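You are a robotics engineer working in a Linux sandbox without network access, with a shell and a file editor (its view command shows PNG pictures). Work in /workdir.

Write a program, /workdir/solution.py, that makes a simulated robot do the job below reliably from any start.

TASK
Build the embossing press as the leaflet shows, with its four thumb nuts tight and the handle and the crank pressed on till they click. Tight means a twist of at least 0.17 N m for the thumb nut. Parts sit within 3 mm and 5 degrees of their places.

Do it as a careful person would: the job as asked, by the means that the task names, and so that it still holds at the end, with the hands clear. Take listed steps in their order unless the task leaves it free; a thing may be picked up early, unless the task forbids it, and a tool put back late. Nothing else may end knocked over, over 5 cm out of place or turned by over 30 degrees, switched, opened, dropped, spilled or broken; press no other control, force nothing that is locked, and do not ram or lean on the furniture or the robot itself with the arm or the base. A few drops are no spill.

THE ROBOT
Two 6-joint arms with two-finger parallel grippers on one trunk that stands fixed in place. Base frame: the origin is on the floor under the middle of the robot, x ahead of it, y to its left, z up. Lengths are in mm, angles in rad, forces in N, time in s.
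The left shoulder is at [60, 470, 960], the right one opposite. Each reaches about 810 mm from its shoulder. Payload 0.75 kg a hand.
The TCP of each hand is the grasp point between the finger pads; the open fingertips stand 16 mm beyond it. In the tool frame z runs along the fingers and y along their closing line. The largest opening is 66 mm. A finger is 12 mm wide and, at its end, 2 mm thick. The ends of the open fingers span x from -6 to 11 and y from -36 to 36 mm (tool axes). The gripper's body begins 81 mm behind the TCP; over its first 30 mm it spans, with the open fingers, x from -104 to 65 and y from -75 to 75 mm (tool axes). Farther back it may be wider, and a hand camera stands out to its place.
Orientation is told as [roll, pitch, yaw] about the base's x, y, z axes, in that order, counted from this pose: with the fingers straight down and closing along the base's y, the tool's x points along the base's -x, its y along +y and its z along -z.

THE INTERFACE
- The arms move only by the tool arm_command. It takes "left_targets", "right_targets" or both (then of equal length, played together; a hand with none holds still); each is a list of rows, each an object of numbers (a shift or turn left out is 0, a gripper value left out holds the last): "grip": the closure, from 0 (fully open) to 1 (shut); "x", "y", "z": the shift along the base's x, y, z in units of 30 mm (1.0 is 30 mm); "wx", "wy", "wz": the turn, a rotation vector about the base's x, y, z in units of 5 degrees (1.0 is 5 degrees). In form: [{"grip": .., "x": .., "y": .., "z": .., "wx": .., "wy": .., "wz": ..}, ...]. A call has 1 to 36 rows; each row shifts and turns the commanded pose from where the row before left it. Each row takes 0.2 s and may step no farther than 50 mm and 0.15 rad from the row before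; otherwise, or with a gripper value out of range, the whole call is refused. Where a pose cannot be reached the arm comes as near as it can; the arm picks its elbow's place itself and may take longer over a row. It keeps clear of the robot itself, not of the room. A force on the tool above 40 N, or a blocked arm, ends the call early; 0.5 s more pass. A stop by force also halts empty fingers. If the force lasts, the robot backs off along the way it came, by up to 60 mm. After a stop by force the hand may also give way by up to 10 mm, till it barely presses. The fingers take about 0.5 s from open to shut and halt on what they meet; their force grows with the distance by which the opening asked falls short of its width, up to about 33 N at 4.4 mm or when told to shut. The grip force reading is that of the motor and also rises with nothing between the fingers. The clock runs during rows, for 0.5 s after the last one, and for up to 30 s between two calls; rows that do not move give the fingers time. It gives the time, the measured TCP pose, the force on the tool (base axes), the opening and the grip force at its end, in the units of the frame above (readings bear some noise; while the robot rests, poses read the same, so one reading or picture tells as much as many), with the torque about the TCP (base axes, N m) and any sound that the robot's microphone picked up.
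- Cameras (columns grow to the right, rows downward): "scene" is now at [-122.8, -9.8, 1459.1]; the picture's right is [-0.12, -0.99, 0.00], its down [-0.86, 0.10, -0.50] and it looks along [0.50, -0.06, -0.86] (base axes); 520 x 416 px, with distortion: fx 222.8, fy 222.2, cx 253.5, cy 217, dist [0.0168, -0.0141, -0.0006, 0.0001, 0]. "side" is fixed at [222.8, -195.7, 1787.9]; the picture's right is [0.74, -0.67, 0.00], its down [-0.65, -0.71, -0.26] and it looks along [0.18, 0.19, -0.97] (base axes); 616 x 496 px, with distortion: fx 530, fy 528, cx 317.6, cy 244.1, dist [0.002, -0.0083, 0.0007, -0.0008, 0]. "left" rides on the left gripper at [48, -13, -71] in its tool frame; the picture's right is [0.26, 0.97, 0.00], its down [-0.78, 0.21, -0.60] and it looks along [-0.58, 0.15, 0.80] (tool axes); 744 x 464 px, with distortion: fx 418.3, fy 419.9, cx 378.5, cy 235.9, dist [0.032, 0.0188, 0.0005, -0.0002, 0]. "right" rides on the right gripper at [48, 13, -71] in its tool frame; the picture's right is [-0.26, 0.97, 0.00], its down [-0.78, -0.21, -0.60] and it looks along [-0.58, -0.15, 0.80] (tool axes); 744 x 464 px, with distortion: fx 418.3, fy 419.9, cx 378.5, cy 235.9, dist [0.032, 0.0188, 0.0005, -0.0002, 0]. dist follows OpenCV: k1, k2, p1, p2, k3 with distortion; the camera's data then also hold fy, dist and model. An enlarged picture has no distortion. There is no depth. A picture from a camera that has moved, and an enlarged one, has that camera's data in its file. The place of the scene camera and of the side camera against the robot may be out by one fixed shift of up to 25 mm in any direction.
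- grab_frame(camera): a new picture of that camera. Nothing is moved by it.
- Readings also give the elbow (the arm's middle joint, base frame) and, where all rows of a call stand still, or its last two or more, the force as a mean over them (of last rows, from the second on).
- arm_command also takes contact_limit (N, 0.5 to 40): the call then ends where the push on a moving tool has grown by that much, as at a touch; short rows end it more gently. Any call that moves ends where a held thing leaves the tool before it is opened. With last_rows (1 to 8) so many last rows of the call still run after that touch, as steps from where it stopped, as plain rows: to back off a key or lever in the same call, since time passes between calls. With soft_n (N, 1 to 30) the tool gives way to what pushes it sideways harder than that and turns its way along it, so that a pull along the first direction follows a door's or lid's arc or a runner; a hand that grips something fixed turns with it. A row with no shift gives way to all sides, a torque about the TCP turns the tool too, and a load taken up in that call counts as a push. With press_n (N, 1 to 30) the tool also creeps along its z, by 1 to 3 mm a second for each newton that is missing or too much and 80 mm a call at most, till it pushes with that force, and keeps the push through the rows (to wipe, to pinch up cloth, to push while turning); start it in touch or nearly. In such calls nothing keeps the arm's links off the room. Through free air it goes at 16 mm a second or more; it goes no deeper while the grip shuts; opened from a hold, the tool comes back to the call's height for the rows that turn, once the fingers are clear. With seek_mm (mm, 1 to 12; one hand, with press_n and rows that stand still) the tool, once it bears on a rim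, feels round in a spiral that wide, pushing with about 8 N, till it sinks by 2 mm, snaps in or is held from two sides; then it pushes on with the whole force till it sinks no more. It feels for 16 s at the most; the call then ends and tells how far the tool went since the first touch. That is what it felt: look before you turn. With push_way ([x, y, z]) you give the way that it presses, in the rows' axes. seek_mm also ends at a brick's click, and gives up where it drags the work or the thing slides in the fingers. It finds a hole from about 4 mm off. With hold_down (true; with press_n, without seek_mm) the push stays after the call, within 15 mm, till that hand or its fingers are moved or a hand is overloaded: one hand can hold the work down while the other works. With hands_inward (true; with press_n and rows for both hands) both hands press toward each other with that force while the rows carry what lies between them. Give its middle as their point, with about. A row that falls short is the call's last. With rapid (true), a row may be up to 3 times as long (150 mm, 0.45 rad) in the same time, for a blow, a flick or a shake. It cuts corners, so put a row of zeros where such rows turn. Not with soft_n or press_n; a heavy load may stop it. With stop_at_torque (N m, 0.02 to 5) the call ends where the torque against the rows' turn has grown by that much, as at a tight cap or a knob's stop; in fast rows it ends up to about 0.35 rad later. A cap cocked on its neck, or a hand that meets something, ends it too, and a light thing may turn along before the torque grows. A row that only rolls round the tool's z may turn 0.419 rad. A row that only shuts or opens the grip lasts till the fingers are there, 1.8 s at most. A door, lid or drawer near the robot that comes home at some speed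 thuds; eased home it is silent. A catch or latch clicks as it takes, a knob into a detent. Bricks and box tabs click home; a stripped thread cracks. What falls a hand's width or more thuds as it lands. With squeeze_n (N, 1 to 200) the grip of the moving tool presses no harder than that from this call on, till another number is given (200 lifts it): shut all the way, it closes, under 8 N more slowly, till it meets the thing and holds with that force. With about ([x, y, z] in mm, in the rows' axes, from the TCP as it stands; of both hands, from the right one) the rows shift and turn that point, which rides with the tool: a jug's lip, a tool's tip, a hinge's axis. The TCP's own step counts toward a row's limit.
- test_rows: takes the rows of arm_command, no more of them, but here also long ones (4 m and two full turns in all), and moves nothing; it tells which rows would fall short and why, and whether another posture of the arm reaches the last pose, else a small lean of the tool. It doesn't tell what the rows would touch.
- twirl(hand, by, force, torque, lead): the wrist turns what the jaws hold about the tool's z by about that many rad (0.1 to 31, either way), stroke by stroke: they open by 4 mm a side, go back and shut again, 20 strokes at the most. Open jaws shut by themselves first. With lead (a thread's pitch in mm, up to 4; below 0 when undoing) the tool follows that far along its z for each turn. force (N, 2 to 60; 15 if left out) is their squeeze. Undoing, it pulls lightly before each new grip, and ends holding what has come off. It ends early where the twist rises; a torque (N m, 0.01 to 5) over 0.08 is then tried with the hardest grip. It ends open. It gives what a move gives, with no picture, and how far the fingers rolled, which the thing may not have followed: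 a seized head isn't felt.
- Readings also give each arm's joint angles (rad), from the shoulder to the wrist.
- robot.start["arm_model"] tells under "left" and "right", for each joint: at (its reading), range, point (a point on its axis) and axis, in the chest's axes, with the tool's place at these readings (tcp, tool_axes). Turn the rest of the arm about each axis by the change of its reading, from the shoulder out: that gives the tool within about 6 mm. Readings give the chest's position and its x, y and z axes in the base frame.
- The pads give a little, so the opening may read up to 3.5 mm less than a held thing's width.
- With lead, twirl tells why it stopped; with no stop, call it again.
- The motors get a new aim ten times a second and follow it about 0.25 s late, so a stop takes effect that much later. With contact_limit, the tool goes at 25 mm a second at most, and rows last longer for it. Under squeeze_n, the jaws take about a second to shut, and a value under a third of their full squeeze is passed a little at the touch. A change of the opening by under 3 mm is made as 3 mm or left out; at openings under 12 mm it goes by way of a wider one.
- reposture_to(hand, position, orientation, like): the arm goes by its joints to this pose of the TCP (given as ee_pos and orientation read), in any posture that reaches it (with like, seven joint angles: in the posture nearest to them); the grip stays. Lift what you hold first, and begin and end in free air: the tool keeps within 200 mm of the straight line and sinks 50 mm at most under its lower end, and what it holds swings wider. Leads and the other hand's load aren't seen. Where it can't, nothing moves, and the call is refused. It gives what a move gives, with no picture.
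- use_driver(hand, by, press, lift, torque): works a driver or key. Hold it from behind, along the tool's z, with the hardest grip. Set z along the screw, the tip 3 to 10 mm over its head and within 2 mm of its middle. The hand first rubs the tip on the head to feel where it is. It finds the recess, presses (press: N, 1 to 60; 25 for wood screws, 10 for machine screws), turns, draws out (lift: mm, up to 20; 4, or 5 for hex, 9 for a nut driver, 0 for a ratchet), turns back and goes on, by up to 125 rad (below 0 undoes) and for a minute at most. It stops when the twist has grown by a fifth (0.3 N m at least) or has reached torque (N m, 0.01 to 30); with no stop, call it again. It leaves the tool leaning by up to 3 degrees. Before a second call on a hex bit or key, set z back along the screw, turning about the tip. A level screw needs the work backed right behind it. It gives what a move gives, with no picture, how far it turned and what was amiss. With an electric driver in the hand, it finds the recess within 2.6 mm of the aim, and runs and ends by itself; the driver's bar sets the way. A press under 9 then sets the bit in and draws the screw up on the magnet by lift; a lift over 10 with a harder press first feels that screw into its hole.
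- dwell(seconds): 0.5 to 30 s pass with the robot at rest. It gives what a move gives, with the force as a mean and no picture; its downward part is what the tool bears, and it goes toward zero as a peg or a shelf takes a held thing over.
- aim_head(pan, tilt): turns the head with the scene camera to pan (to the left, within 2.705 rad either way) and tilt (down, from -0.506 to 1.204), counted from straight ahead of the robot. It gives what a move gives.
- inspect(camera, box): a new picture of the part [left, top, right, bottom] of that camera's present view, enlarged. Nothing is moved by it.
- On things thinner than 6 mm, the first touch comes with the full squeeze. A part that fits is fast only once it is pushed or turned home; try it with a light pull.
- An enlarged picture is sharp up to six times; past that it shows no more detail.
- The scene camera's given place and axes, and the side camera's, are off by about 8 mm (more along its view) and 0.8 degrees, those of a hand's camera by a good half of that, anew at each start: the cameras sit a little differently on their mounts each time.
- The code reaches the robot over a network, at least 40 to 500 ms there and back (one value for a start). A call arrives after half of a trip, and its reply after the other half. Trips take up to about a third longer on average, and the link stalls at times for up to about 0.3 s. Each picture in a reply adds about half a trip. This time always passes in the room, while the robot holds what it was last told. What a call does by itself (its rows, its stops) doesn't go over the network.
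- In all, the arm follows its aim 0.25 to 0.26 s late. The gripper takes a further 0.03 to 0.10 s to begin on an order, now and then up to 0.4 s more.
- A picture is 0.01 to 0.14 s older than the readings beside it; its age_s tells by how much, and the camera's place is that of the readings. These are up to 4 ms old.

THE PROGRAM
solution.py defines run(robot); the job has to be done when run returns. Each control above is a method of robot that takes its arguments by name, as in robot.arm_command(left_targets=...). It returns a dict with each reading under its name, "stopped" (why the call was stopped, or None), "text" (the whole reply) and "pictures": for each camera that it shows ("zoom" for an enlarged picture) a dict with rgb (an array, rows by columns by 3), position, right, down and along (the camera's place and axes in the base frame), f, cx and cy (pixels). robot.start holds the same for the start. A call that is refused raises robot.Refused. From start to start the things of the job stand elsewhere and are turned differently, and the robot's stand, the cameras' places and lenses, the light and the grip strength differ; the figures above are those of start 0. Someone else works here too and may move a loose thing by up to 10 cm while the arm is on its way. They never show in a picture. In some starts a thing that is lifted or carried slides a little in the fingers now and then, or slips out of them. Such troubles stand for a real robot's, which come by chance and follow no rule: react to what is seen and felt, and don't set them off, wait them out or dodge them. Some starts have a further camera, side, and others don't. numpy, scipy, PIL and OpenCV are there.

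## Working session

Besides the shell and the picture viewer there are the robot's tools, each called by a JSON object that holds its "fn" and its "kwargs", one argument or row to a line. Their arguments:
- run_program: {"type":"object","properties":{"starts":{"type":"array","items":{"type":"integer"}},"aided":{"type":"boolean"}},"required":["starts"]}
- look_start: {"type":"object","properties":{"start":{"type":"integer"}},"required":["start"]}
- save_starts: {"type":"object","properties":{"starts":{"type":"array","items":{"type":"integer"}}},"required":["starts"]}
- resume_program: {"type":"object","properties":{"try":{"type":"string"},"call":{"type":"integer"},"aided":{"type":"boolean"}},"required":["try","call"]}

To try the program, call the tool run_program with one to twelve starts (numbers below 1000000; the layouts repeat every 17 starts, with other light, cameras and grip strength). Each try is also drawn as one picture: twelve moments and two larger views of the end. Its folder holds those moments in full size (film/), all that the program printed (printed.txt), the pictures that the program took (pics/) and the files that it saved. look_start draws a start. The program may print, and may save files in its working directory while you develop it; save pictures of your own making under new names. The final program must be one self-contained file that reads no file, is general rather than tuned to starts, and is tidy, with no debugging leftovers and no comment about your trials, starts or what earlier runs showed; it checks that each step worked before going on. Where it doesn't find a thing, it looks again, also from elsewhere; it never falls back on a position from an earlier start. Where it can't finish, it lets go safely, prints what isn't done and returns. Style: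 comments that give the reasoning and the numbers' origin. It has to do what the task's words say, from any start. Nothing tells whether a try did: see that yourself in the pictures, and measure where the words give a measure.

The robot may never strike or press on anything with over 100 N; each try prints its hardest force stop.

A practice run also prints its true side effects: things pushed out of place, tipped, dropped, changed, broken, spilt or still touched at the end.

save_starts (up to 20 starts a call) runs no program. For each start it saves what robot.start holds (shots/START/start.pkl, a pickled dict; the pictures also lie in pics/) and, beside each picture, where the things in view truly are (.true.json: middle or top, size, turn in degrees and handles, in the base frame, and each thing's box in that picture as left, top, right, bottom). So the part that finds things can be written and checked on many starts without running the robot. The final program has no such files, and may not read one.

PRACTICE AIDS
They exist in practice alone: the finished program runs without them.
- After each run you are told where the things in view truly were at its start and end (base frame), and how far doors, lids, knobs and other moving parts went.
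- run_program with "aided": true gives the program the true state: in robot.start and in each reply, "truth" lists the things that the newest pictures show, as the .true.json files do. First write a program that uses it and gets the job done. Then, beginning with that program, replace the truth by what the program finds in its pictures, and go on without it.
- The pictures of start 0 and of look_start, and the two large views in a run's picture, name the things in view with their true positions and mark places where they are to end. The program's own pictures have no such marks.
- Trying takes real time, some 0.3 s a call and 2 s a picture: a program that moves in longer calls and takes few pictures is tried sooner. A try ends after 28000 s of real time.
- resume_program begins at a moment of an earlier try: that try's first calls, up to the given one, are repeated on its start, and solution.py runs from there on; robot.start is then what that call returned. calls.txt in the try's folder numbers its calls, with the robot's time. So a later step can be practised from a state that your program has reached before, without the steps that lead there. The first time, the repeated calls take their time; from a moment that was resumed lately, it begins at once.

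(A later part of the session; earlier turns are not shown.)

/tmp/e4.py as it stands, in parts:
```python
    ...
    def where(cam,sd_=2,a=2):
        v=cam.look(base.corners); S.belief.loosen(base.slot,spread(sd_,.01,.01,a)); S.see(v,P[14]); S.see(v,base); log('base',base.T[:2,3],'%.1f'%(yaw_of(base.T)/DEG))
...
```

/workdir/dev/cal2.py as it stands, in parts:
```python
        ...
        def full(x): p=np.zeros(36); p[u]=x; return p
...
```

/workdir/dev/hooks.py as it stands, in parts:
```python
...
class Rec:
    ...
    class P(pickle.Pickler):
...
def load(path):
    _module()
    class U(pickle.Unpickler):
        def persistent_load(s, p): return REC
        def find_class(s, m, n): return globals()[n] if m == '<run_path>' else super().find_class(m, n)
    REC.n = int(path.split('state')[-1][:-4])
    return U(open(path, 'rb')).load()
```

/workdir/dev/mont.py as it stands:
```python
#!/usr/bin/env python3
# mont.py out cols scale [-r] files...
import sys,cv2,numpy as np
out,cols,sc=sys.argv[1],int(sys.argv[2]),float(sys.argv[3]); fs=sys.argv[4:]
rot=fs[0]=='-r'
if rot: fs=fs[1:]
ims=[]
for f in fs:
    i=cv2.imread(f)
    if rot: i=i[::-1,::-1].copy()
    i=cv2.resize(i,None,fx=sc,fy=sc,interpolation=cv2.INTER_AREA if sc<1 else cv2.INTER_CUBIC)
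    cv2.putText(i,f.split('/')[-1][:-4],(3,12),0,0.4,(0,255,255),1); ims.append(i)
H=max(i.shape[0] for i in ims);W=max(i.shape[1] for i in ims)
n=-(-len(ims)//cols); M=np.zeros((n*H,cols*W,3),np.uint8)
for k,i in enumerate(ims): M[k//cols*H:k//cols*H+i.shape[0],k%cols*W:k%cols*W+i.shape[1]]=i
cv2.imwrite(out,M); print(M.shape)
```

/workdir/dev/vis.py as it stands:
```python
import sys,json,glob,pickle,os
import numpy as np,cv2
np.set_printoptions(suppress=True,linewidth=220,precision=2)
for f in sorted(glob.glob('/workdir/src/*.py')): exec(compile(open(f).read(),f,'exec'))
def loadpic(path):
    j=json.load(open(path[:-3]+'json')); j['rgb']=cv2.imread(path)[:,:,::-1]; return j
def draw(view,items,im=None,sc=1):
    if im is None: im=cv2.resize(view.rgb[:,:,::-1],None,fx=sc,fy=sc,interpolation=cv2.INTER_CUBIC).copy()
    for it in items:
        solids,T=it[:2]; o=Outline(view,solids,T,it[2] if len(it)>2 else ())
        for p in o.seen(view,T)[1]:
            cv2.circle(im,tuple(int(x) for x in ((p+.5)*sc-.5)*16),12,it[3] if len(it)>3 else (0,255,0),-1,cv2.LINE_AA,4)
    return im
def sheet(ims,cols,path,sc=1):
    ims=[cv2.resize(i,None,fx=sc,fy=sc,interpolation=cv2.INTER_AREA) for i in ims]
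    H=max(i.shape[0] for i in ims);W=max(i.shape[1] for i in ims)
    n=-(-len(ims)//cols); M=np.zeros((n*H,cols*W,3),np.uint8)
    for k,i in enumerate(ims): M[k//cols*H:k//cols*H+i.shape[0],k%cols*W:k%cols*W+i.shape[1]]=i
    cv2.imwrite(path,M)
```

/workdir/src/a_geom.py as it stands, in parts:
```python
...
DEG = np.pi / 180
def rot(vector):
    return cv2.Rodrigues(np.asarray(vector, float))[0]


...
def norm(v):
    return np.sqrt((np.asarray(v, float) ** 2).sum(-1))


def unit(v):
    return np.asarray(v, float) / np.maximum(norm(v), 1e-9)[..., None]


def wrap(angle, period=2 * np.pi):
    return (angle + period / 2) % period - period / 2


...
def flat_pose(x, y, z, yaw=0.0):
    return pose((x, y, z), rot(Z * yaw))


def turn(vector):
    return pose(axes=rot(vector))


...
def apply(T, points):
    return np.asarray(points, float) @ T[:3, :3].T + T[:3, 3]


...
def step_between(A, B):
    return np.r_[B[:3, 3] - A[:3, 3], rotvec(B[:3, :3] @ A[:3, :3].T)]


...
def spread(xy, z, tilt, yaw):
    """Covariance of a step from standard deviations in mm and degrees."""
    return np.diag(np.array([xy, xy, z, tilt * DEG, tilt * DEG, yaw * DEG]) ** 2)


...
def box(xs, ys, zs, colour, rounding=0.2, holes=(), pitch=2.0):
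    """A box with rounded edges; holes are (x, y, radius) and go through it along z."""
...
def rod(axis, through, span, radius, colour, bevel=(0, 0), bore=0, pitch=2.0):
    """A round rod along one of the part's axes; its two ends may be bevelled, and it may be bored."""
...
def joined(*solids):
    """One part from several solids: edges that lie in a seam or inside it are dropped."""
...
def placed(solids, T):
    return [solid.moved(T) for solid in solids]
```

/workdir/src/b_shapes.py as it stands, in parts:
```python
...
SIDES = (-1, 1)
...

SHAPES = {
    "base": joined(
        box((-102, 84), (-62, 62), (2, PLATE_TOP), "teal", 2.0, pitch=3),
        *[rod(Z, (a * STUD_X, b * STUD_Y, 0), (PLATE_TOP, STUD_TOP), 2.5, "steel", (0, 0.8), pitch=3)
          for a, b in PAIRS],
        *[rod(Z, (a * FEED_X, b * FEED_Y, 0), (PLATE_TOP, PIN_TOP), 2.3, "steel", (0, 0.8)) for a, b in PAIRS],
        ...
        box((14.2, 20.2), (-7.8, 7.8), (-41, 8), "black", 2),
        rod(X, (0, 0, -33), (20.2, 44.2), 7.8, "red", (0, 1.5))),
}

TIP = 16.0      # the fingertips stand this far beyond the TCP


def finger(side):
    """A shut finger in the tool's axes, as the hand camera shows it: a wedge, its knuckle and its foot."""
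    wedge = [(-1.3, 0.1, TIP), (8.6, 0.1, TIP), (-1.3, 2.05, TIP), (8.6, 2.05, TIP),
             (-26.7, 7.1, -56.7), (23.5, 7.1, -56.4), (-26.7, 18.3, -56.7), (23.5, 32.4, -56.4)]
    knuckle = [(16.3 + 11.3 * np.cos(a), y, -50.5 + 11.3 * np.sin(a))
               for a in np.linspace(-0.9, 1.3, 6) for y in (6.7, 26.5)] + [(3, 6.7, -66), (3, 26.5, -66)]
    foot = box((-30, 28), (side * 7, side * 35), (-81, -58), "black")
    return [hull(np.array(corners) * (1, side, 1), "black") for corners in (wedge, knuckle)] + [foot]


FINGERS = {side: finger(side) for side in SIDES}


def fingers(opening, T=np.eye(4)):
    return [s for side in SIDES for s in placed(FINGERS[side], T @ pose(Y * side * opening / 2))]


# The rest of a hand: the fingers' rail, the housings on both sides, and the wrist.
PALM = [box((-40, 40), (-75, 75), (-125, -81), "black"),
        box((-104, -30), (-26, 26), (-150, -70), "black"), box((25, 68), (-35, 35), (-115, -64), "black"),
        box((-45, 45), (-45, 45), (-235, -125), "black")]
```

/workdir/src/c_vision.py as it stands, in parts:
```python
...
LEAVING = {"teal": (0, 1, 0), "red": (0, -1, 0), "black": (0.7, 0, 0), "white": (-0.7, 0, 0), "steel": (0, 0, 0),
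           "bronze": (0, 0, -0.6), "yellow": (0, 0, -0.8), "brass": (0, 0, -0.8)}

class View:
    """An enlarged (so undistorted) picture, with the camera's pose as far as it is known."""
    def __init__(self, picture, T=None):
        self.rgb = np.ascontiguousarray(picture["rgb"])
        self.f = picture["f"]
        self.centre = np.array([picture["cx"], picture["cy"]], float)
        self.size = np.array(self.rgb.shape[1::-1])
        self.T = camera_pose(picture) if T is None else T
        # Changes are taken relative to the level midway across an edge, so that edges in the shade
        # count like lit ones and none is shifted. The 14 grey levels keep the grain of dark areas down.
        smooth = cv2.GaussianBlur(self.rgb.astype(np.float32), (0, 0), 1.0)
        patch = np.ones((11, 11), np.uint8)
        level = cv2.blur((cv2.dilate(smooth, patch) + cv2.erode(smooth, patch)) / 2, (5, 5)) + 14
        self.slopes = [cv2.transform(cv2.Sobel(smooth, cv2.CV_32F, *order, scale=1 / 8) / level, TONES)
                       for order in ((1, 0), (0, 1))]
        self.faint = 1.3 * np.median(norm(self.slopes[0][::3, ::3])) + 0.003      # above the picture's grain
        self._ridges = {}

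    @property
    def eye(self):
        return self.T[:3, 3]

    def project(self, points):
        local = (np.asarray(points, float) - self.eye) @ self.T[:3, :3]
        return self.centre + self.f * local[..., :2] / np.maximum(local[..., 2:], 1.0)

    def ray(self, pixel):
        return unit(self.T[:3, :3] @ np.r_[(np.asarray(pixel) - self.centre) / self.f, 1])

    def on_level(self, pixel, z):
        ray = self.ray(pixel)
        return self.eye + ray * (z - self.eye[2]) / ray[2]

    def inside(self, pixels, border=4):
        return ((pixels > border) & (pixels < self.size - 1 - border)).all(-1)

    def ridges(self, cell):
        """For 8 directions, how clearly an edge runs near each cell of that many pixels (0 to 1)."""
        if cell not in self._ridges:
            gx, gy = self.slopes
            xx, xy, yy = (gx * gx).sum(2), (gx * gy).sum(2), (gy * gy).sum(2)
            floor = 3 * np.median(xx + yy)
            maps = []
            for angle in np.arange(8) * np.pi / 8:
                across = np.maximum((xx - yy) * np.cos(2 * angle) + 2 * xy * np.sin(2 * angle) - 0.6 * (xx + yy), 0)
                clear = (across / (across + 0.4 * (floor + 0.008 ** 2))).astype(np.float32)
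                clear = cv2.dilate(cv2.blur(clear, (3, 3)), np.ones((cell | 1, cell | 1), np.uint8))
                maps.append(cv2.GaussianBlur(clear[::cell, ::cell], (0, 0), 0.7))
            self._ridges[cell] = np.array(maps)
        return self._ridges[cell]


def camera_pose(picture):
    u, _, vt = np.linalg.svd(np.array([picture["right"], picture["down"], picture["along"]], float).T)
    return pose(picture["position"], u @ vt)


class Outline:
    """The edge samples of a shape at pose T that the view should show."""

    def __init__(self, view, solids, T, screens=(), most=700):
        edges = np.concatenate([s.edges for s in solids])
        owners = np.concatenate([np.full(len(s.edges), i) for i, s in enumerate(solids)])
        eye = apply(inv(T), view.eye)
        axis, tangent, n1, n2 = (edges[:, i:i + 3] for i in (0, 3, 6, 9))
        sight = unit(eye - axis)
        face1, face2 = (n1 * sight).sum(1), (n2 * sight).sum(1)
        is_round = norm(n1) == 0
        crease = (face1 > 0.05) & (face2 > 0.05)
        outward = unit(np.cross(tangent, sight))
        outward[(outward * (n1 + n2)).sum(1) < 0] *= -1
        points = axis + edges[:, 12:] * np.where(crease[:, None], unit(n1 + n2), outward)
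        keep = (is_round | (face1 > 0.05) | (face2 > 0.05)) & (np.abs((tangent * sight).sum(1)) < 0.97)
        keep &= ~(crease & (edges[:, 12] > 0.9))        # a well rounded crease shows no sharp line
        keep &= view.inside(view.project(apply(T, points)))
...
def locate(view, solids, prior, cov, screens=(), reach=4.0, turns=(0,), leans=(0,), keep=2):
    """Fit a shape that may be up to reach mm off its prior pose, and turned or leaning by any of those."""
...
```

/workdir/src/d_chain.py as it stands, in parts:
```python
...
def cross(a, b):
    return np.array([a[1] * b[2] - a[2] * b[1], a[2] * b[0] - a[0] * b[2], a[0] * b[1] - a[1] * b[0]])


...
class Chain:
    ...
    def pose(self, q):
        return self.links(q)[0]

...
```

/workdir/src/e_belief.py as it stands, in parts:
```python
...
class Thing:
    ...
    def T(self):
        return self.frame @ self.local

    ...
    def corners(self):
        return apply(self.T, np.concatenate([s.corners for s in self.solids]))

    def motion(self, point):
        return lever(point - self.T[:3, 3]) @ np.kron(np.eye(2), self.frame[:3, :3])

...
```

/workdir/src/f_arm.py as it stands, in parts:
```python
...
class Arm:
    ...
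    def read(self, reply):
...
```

View /workdir/v/m.png

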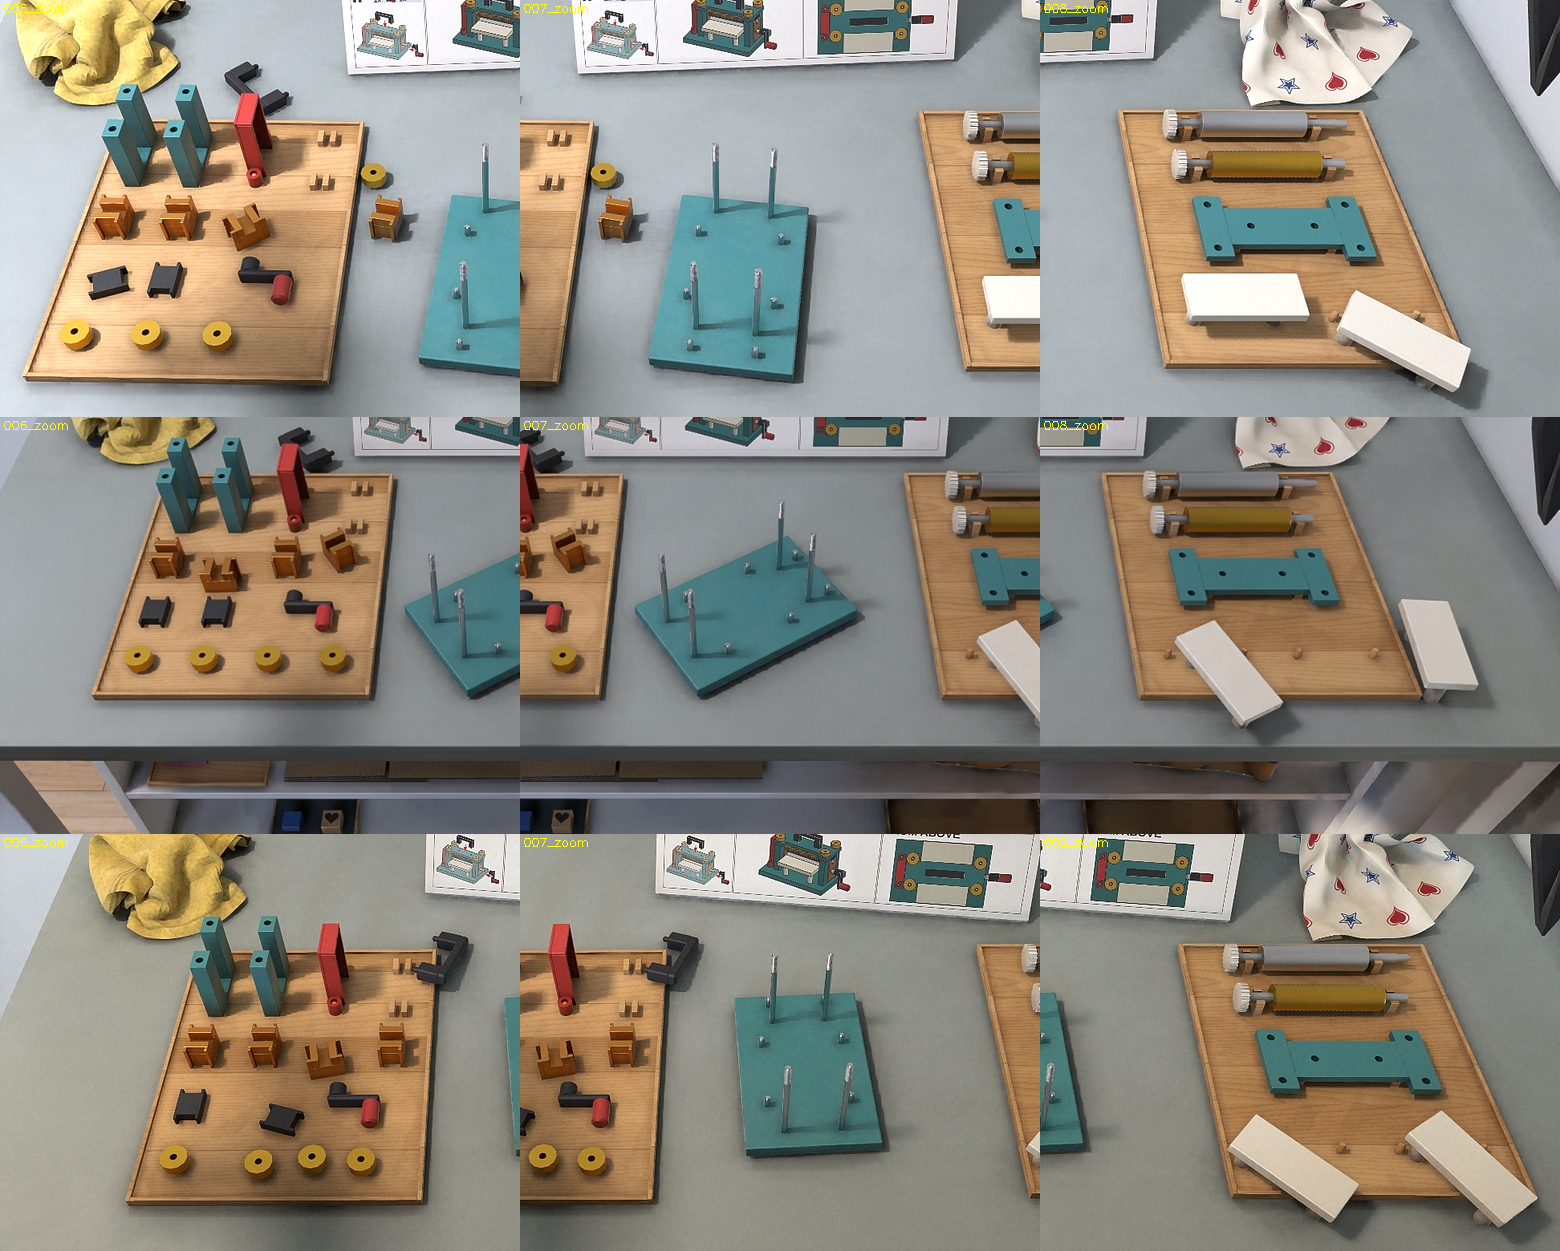

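```bash
cd /workdir
cat > /tmp/r1.py <<'E'
exec(open('/workdir/dev/vis.py').read())
ims=[]
for n in (1,11,6,7,17,2,3,13):
    d=glob.glob('/workdir/runs/00[78]_start%d'%n)[0]; P=pickle.load(open(d+'/survey.pkl','rb'))
    xs=np.arange(860,150,-1.6); ys=np.arange(600,-680,-1.6); G=np.stack([*np.meshgrid(xs,ys,indexing='ij'),np.full((len(xs),len(ys)),740.)],-1)
    im=None
    for p in P:
        v=View(p); px=v.project(G).astype(np.float32); w=cv2.remap(v.rgb[:,:,::-1],px,None,cv2.INTER_LINEAR)
        if im is None: im=w
        else: m=v.inside(px); im[m]=w[m]
    for x in range(200,900,100):
        for y in range(-600,601,100): cv2.circle(im,(int((600-y)/1.6),int((860-x)/1.6)),2,(0,0,255) if y==0 or x==400 else (255,0,0),-1)
    cv2.putText(im,str(n),(5,25),0,1,(0,0,255),2); ims.append(im)
sheet(ims,2,'/workdir/v/m.png')
E
python /tmp/r1.py
```

```text
(no output)
```

View /workdir/v/m.png

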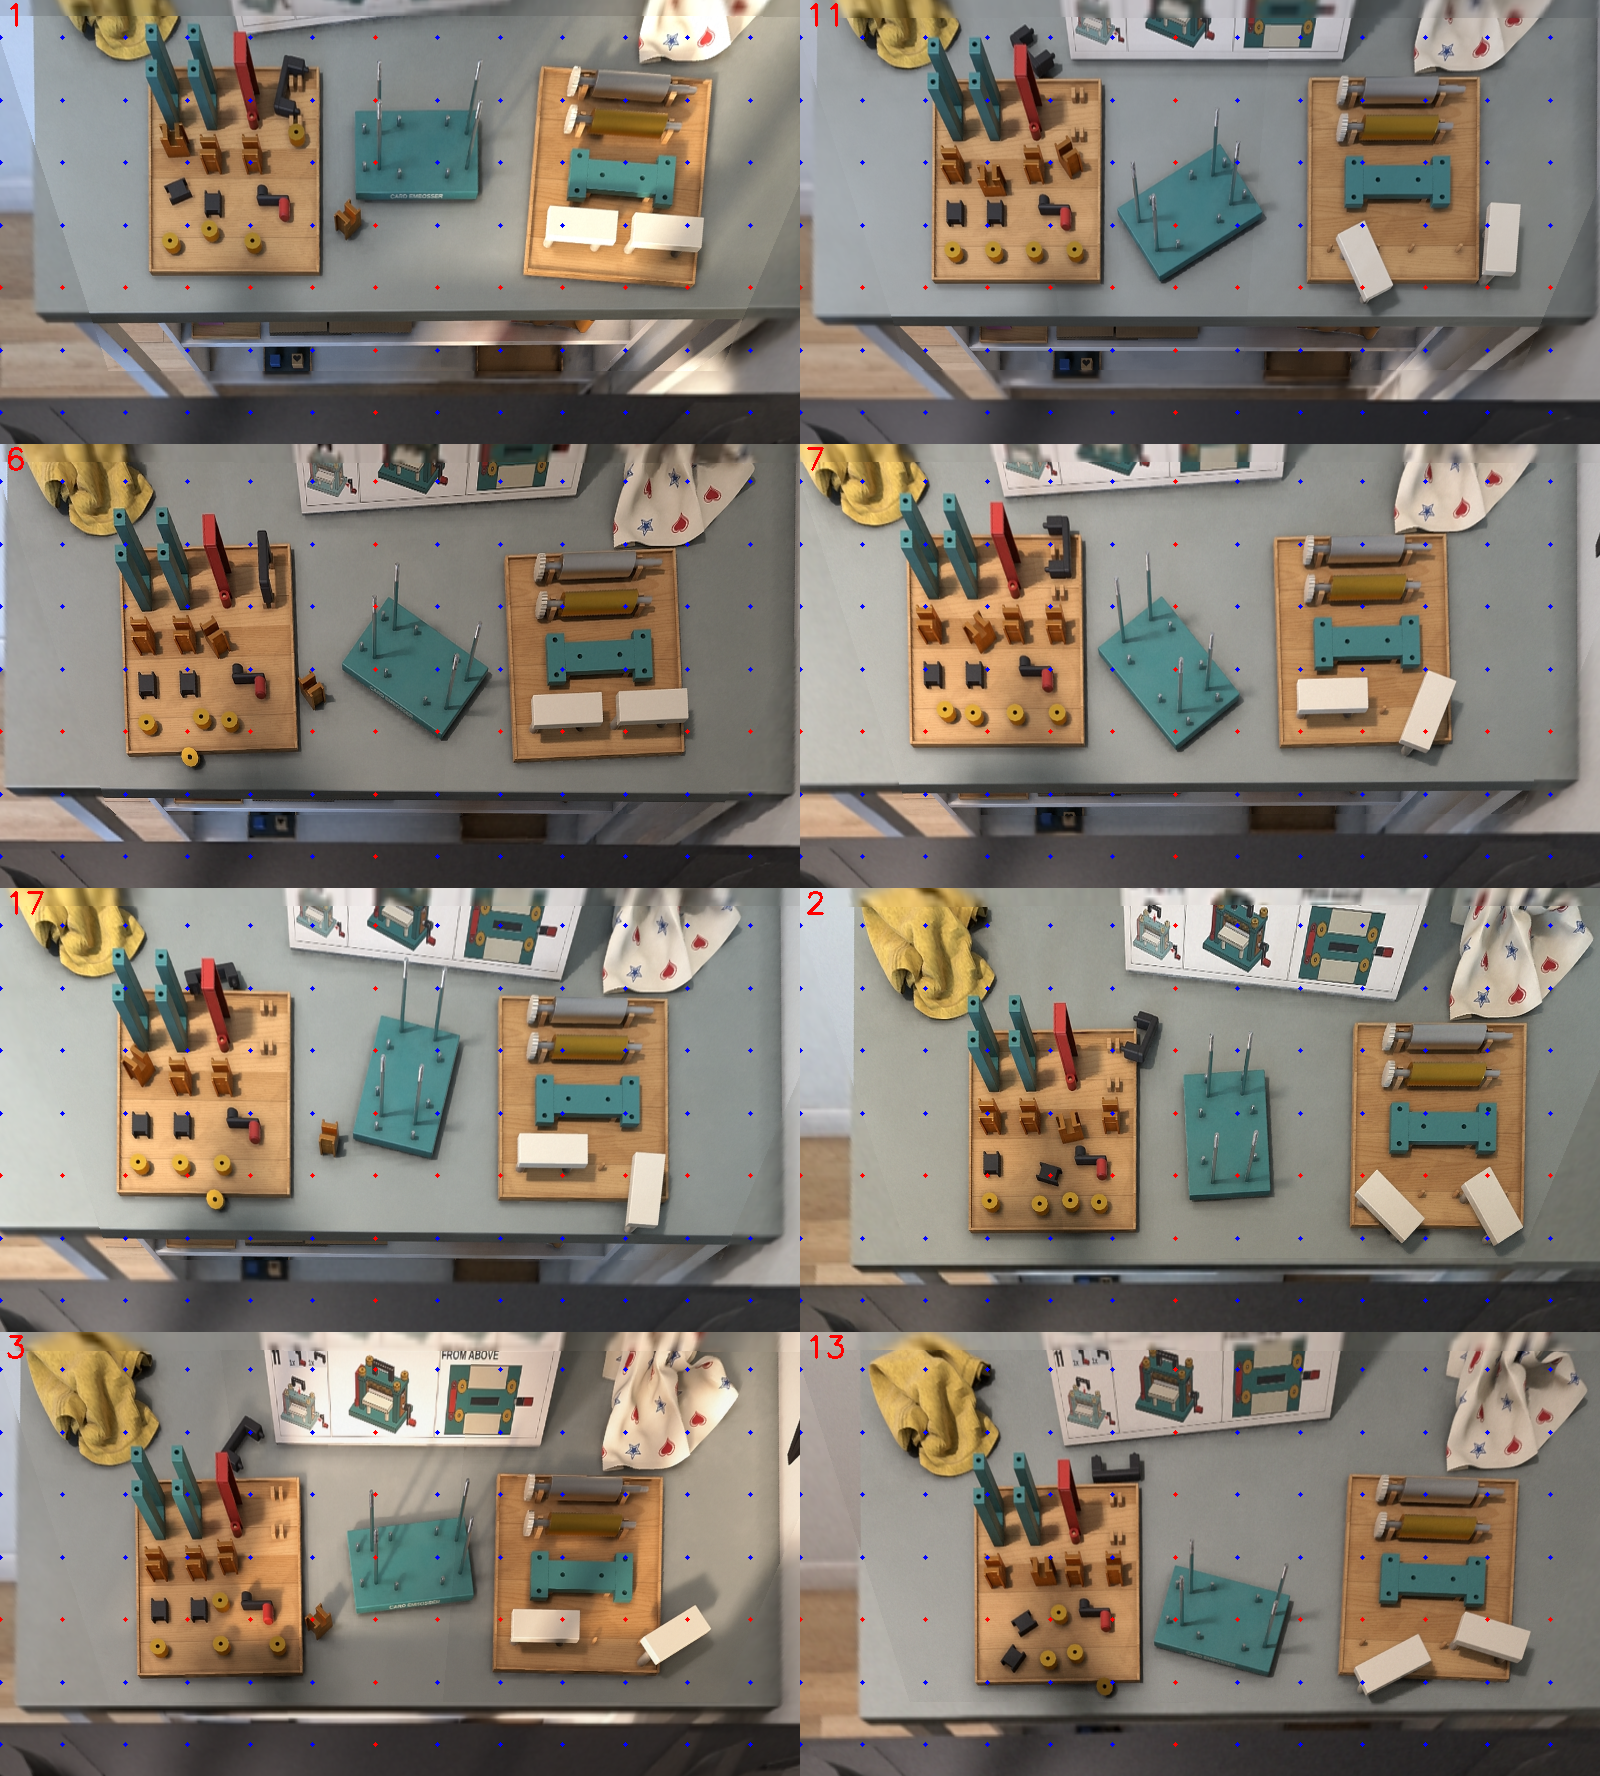

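```bash
cd /workdir
cat > /tmp/r2.py <<'E'
exec(open('/workdir/dev/vis.py').read())
ims=[]
for n in (1,3,11,9,14,16):
    d=glob.glob('/workdir/runs/00[78]_start%d'%n)[0]; P=pickle.load(open(d+'/survey.pkl','rb'))
    im=np.zeros((256*2,400,3),np.uint8)
    for p in P[1:]:
        rgb=cv2.GaussianBlur(p['rgb'],(0,0),1); g=cv2.morphologyEx(rgb,cv2.MORPH_GRADIENT,np.ones((3,3))).max(2)
        hsv=cv2.cvtColor(rgb.astype(np.float32)/255,cv2.COLOR_RGB2HSV); m=g<9
        h=((hsv[...,0]+20)%360)[m]; s=hsv[...,1][m]; u=np.where(h<80,h*4,320+(h-80)/3.6).astype(int)
        im[(511*(1-s)).astype(int),u]=rgb[m][:,::-1]
    for hh in range(0,61,10): im[::8,(hh+20)*4-1]=255
    for s in range(1,10): im[int(511*s/10),::8]=255
    ims.append(im)
sheet(ims,3,'/workdir/v/m.png')
ims=[cv2.resize(pickle.load(open(glob.glob('/workdir/runs/00[78]_start%d'%n)[0]+'/survey.pkl','rb'))[0]['rgb'][60:290,80:450,::-1],None,fx=2,fy=2,interpolation=cv2.INTER_CUBIC) for n in (1,5)]
sheet(ims,2,'/workdir/v/m2.png')
E
python /tmp/r2.py
```

```text
(no output)
```

View /workdir/v/m.png

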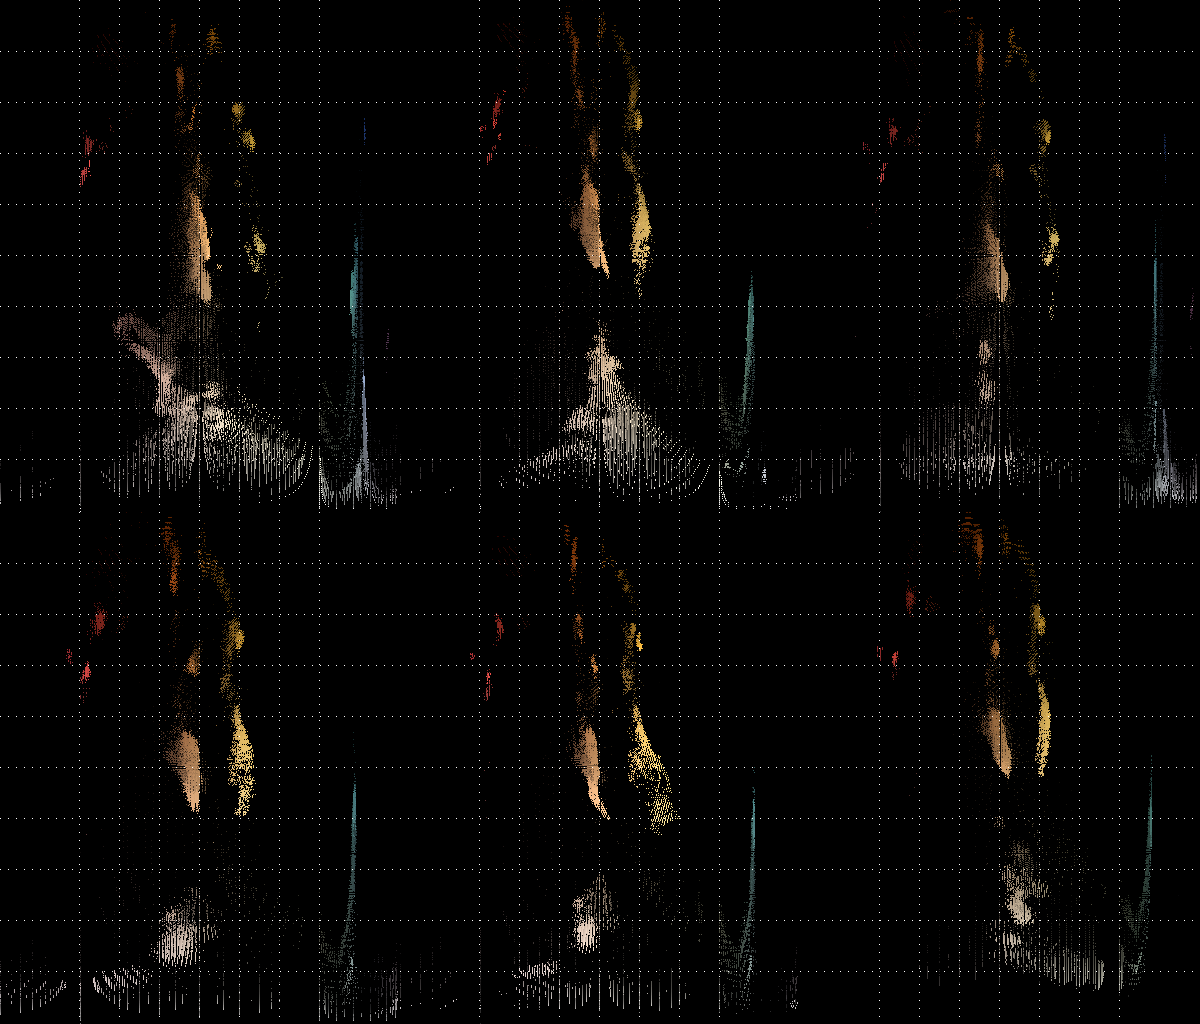

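View /workdir/v/m2.png

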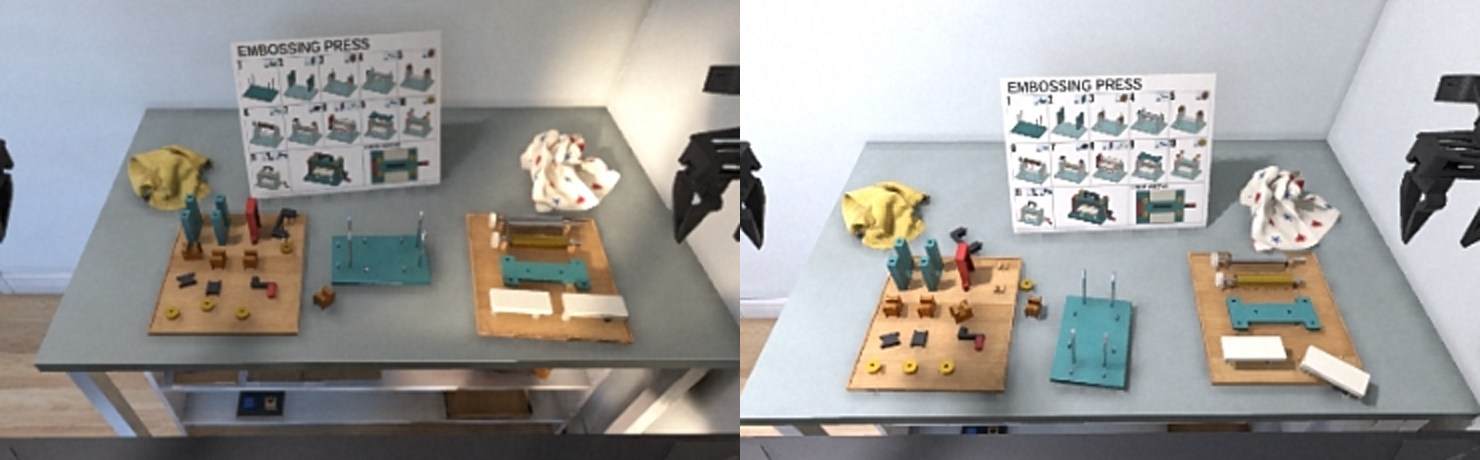

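```bash
cd /workdir && cat > /tmp/r3.py <<'E'
exec(open('/workdir/dev/vis.py').read())
P=pickle.load(open('/workdir/runs/007_start5/survey.pkl','rb'))
tr={}
for f in glob.glob('/workdir/shots/5/pics/*.true.json'):
    j=json.load(open(f)); j=j if isinstance(j,list) else j.get('things',j)
    for t in j: tr[(t['name'],round(t['centre'][0]),round(t['centre'][1]))]=t
for k,t in tr.items(): print(t['name'],t['centre'],t['size'],t['yaw'],[x for x in t if x not in('name','centre','size','yaw','box')])
t=[t for t in tr.values() if t['name']=='press base'][0]; B=flat_pose(*t['centre'],t['yaw']*DEG)@pose((9,0,-55))
v=View(P[2]); f=locate(v,SHAPES['base'],B,spread(15,15,1,1),reach=40); print(f.quality,step_between(B,f.T))
C=pose(B[:3,3]-f.T[:3,3]); V=[View(p,C@camera_pose(p)) for p in P]; v=V[0]
a,b=v.on_level((216.5,177),740),v.on_level((312.5,174),740); print(a,b,norm(a-b))
for z in range(980,1080,20): c,d=v.on_level((210.5,98.5),z),v.on_level((318,96),z); print(c,d,norm(c-d))
ims=[]
for v,y0 in ((V[1],420),(V[3],-200)):
    xs=np.arange(660,280,-.5); ys=np.arange(y0,y0-330,-.5); G=np.stack([*np.meshgrid(xs,ys,indexing='ij'),np.full((len(xs),len(ys)),750.)],-1)
    im=cv2.remap(v.rgb[:,:,::-1],v.project(G).astype(np.float32),None,cv2.INTER_CUBIC); ims.append(im)
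sheet(ims,2,'/workdir/v/m.png')
E
python /tmp/r3.py; python dev/mont.py v/m2.png 3 .9 runs/006_start0/pics/01[4-9]_zoom.png
```

```text
press base [394.0, -17.0, 795.0] [186.0, 124.0, 110.0] -8.0 ['tilt', 'foot_top_z']
side frame [550.0, 349.0, 782.0] [16.0, 72.0, 73.0] -91.0 ['tilt', 'foot_top_z']
side frame [549.0, 291.0, 782.0] [16.0, 72.0, 73.0] -91.0 ['tilt', 'foot_top_z']
bronze bearing block [464.0, 352.0, 760.0] [23.0, 34.0, 28.0] -91.0 ['tilt', 'foot_top_z']
bronze bearing block [462.0, 290.0, 760.0] [23.0, 34.0, 28.0] -91.0 ['tilt', 'foot_top_z']
bronze bearing block [451.0, 225.0, 760.0] [23.0, 34.0, 28.0] -146.0 ['tilt', 'foot_top_z']
bronze bearing block [465.0, 93.0, 754.0] [23.0, 34.0, 28.0] -102.0 ['tilt', 'foot_top_z']
pressure pad [394.0, 343.0, 751.0] [23.0, 34.0, 10.0] -162.0 ['tilt', 'foot_top_z']
pressure pad [397.0, 292.0, 751.0] [23.0, 34.0, 10.0] -91.0 ['tilt', 'foot_top_z']
plain steel roller [579.0, -353.0, 762.0] [27.0, 27.0, 187.0] -1.0 ['tilt', 'foot_top_z']
ribbed brass roller [523.0, -343.0, 762.0] [27.0, 27.0, 168.0] -1.0 ['tilt', 'foot_top_z']
feed plate [350.0, -284.0, 766.0] [100.0, 44.0, 41.0] -91.0 ['tilt', 'foot_top_z']
feed plate [308.0, -407.0, 764.0] [100.0, 44.0, 41.0] 57.0 ['tilt', 'foot_top_z']
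gear guard [547.0, 227.0, 784.0] [17.0, 70.0, 76.0] -91.0 ['tilt', 'foot_top_z']
top bridge [443.0, -346.0, 759.0] [156.0, 72.0, 8.0] -91.0 ['tilt', 'foot_top_z']
thumb nut [336.0, 355.0, 753.0] [25.0, 25.0, 14.0] -91.0 ['tilt', 'foot_top_z']
0.8548371876225807 [-11.64   7.32  27.3    0.    -0.     0.01]
[681.53 155.39 740.  ] [ 701.55 -266.98  740.  ] 422.8522889310903
[892.25 171.42 980.  ] [ 914.82 -275.78  980.  ] 447.76455915734385
[ 849.64  163.73 1000.  ] [ 871.24 -264.22 1000.  ] 428.49363887436346
[ 807.02  156.04 1020.  ] [ 827.66 -252.66 1020.  ] 409.22271859138294
[ 764.41  148.35 1040.  ] [ 784.07 -241.1  1040.  ] 389.95179830840254
[ 721.8   140.66 1060.  ] [ 740.49 -229.54 1060.  ] 370.68087802542215
(750, 1404, 3)
```

View /workdir/v/m.png

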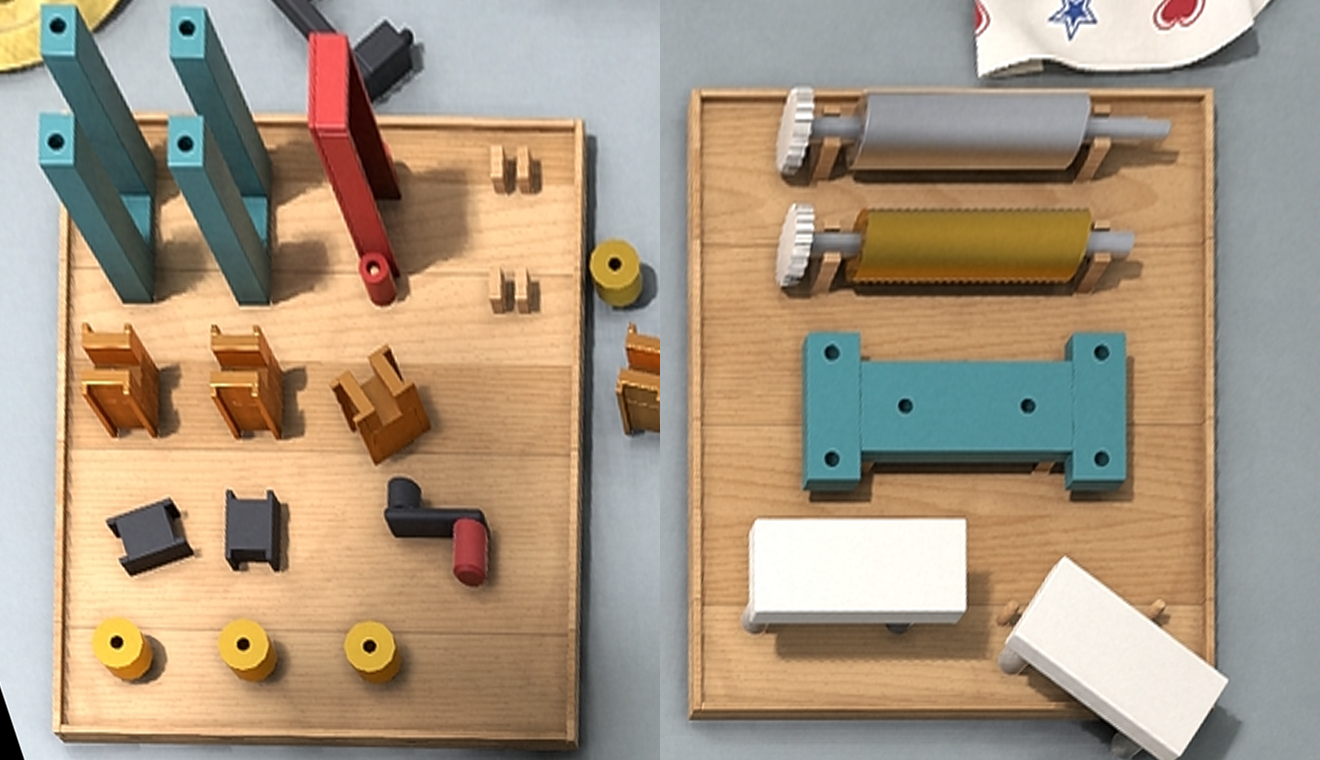

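View /workdir/v/m2.png

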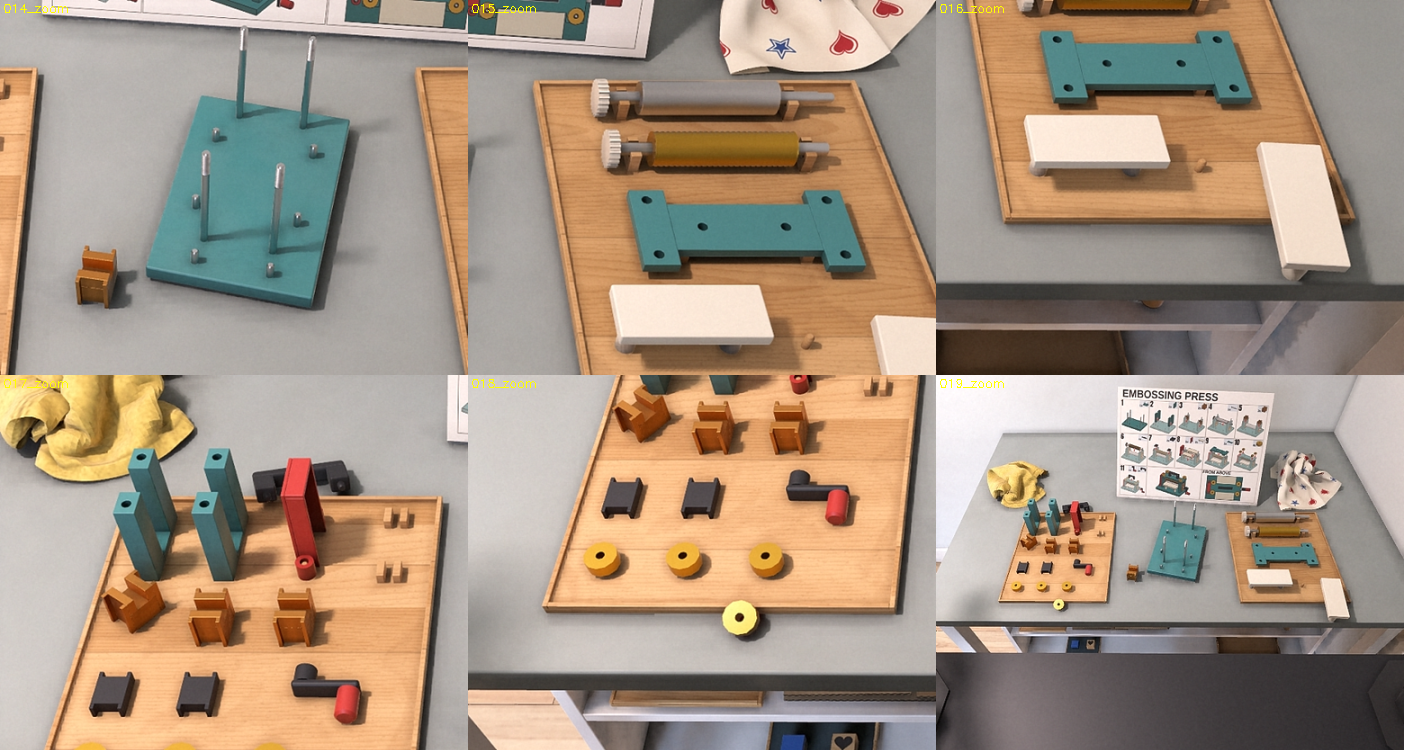

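```bash
cd /workdir && python - <<'E'
import re
s=open('src/b_shapes.py').read()
s=s.replace('''

SHAPES = {''','''

def tray(*holders):
    return joined(box((-155, 155), (-130, 130), (0, TRAY_FLOOR), "wood", pitch=5),
                  *[box((a * 151, a * 155), (-130, 130), (TRAY_FLOOR, 10), "wood", pitch=4) for a in SIDES],
                  *[box((-151, 151), (b * 126, b * 130), (TRAY_FLOOR, 10), "wood", pitch=4) for b in SIDES], *holders)


SHAPES = {''',1)
s=s.replace('''        rod(X, (0, 0, -33), (20.2, 44.2), 7.8, "red", (0, 1.5))),
}
''','''        rod(X, (0, 0, -33), (20.2, 44.2), 7.8, "red", (0, 1.5))),
    "tray": tray(),
    "small parts' tray": tray(*[box((x - 6, x + 6), (b * 3.5 - 93, b * 8.5 - 93), (TRAY_FLOOR, 13), "wood")
                                for x in (68, 128) for b in SIDES]),
    "leaflet": placed([box((0, 3), (-210, 210), (0, 310), "white", pitch=8)], turn(Y * 32 * DEG)),
    "table": [box((0, 700), (-400, 400), (-25, 0), "steel", pitch=8)],     # its origin is on the near edge
}
KIT = {"frame": 2, "guard": 1, "bridge": 1, "feed plate": 2, "brass roller": 1, "steel roller": 1, "crank": 1,
       "block": 4, "nut": 4, "handle": 1, "pad": 2}       # tall and plain ones first, as they hide the others

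# Which of a part's directions can be up when it lies by itself; the first are those in which it is laid out.
RESTS = {"frame": [Z, X, Y, -Z], "block": [Z, -Z, X, Y], "pad": [Z, X, Y], "nut": [Z, -Z, X], "crank": [Y, -Y],
         "guard": [Z, X, -X, (0, 0.98, 0.2), (0, -0.98, 0.2)], "feed plate": [Z, -Z, (0, 0.9, 0.42)],
         "handle": [Y, Z, -Z]}
# The turns after which a part is as before.
HALF_TURNS = [np.eye(4), turn(Z * np.pi)]
LIKE = {"tray": HALF_TURNS, "frame": HALF_TURNS, "block": HALF_TURNS, "pad": HALF_TURNS, "feed plate": HALF_TURNS,
        "bridge": HALF_TURNS, "handle": HALF_TURNS, "nut": [turn(Z * k * np.pi / 6) for k in range(12)]}


def corners_of(solids):
    return np.concatenate([s.corners for s in solids])


def resting(kind, up, place, yaw):
    """The pose of a part that lies with that direction up, its middle over the place."""
    axis = np.cross(up, Z)
    R = rot(Z * yaw) @ rot((unit(axis) if axis.any() else X) * np.arccos(unit(up)[2]))
    corners = corners_of(SHAPES[kind]) @ R.T
    low, high = corners.min(0), corners.max(0)
    return pose(place - np.r_[(low + high)[:2] / 2, low[2]], R)

''',1)
s=s.replace('''22.3
''','''22.3
TRAY_FLOOR = 6.0
''',1)
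open('src/b_shapes.py','w').write(s)
s=open('src/c_vision.py').read()
s=s.replace('"brass": (0, 0, -0.8)}','"brass": (0, 0, -0.8), "wood": (0, 0, -0.5)}')
s=s.replace("self._ridges = {}\n","self._ridges, self._tints = {}, {}\n")
s=s.replace('''        return self._ridges[cell]
''','''        return self._ridges[cell]

    def tint(self, colour):
        """How much each pixel is of that colour, from -1 to 1. The bounds lie between the kit's
        colours as they cluster in hue and saturation; brightness counts against the picture's median."""
        if not self._tints:
            smooth = cv2.GaussianBlur(self.rgb, (0, 0), 0.8).astype(np.float32) / 255
            h, s, v = cv2.split(cv2.cvtColor(smooth, cv2.COLOR_RGB2HSV))
            h, v = wrap(h - 140, 360) + 140, v / np.median(v)
            warm = (np.abs(h - 28) < 8) & (s > 0.3) & (s < 0.72)
            wood = np.clip(np.median(s[warm]), 0.42, 0.62) if warm.mean() > 0.03 else 0.52
            grey, yellow = ramp(s, 0.42, 0.25), ramp(h + 22 * s, 50, 54) * ramp(h, 70, 62) * ramp(s, 0.3, 0.42)
            self._tints = {
                "red": ramp(np.abs(h - 2), 16, 10) * ramp(s, 0.3, 0.5), "yellow": yellow, "brass": yellow,
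                "teal": ramp(np.abs(h - 178), 40, 25) * ramp(s, 0.2, 0.32),
                "wood": ramp(np.abs(h - 28), 11, 7) * ramp(s, 0.27, 0.38),
                "bronze": ramp(h, 10, 16) * ramp(h + 22 * s, 53, 49) * ramp(s, wood + 0.07, wood + 0.19),
                "black": ramp(v, 0.68, 0.48) * ramp(s, 0.55, 0.35) * ramp(s * v, 0.2, 0.12),
                "white": grey * ramp(v, 0.95, 1.2), "steel": grey}
        return (2 * self._tints[colour] - 1).astype(np.float32)


def ramp(values, zero, one):
    return np.clip((values - zero) / (one - zero), 0, 1)
''',1)
open('src/c_vision.py','w').write(s)
s=open('src/e_belief.py').read()
s=s.replace("np.concatenate([s.corners for s in self.solids])","corners_of(self.solids)")
s=s.replace('''    def motion(self, point):''','''    @property
    def middle(self):
        corners = corners_of(self.solids)
        return apply(self.T, (corners.min(0) + corners.max(0)) / 2)

    def motion(self, point):''',1)
open('src/e_belief.py','w').write(s)
E
cat > /tmp/r4.py <<'E'
exec(open('/workdir/dev/vis.py').read())
ims=[]
C={'wood':(40,70,90),'black':(255,0,255),'white':(255,255,255),'teal':(200,200,0),'bronze':(0,120,255),'yellow':(0,255,255),'red':(0,0,255)}
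for n,k in ((1,1),(3,1),(14,1),(17,1),(1,3),(3,3),(14,3),(16,1)):
    d=glob.glob('/workdir/runs/00[78]_start%d'%n)[0]; P=pickle.load(open(d+'/survey.pkl','rb')); v=View(P[k]); im=np.zeros(v.rgb.shape)
    for c,col in C.items(): a=(v.tint(c)[...,None]+1)/2; im=im*(1-a)+a*col
    ims.append(im.astype(np.uint8))
sheet(ims,4,'/workdir/v/m.png',.8)
E
python /tmp/r4.py
```

```text
(no output)
```

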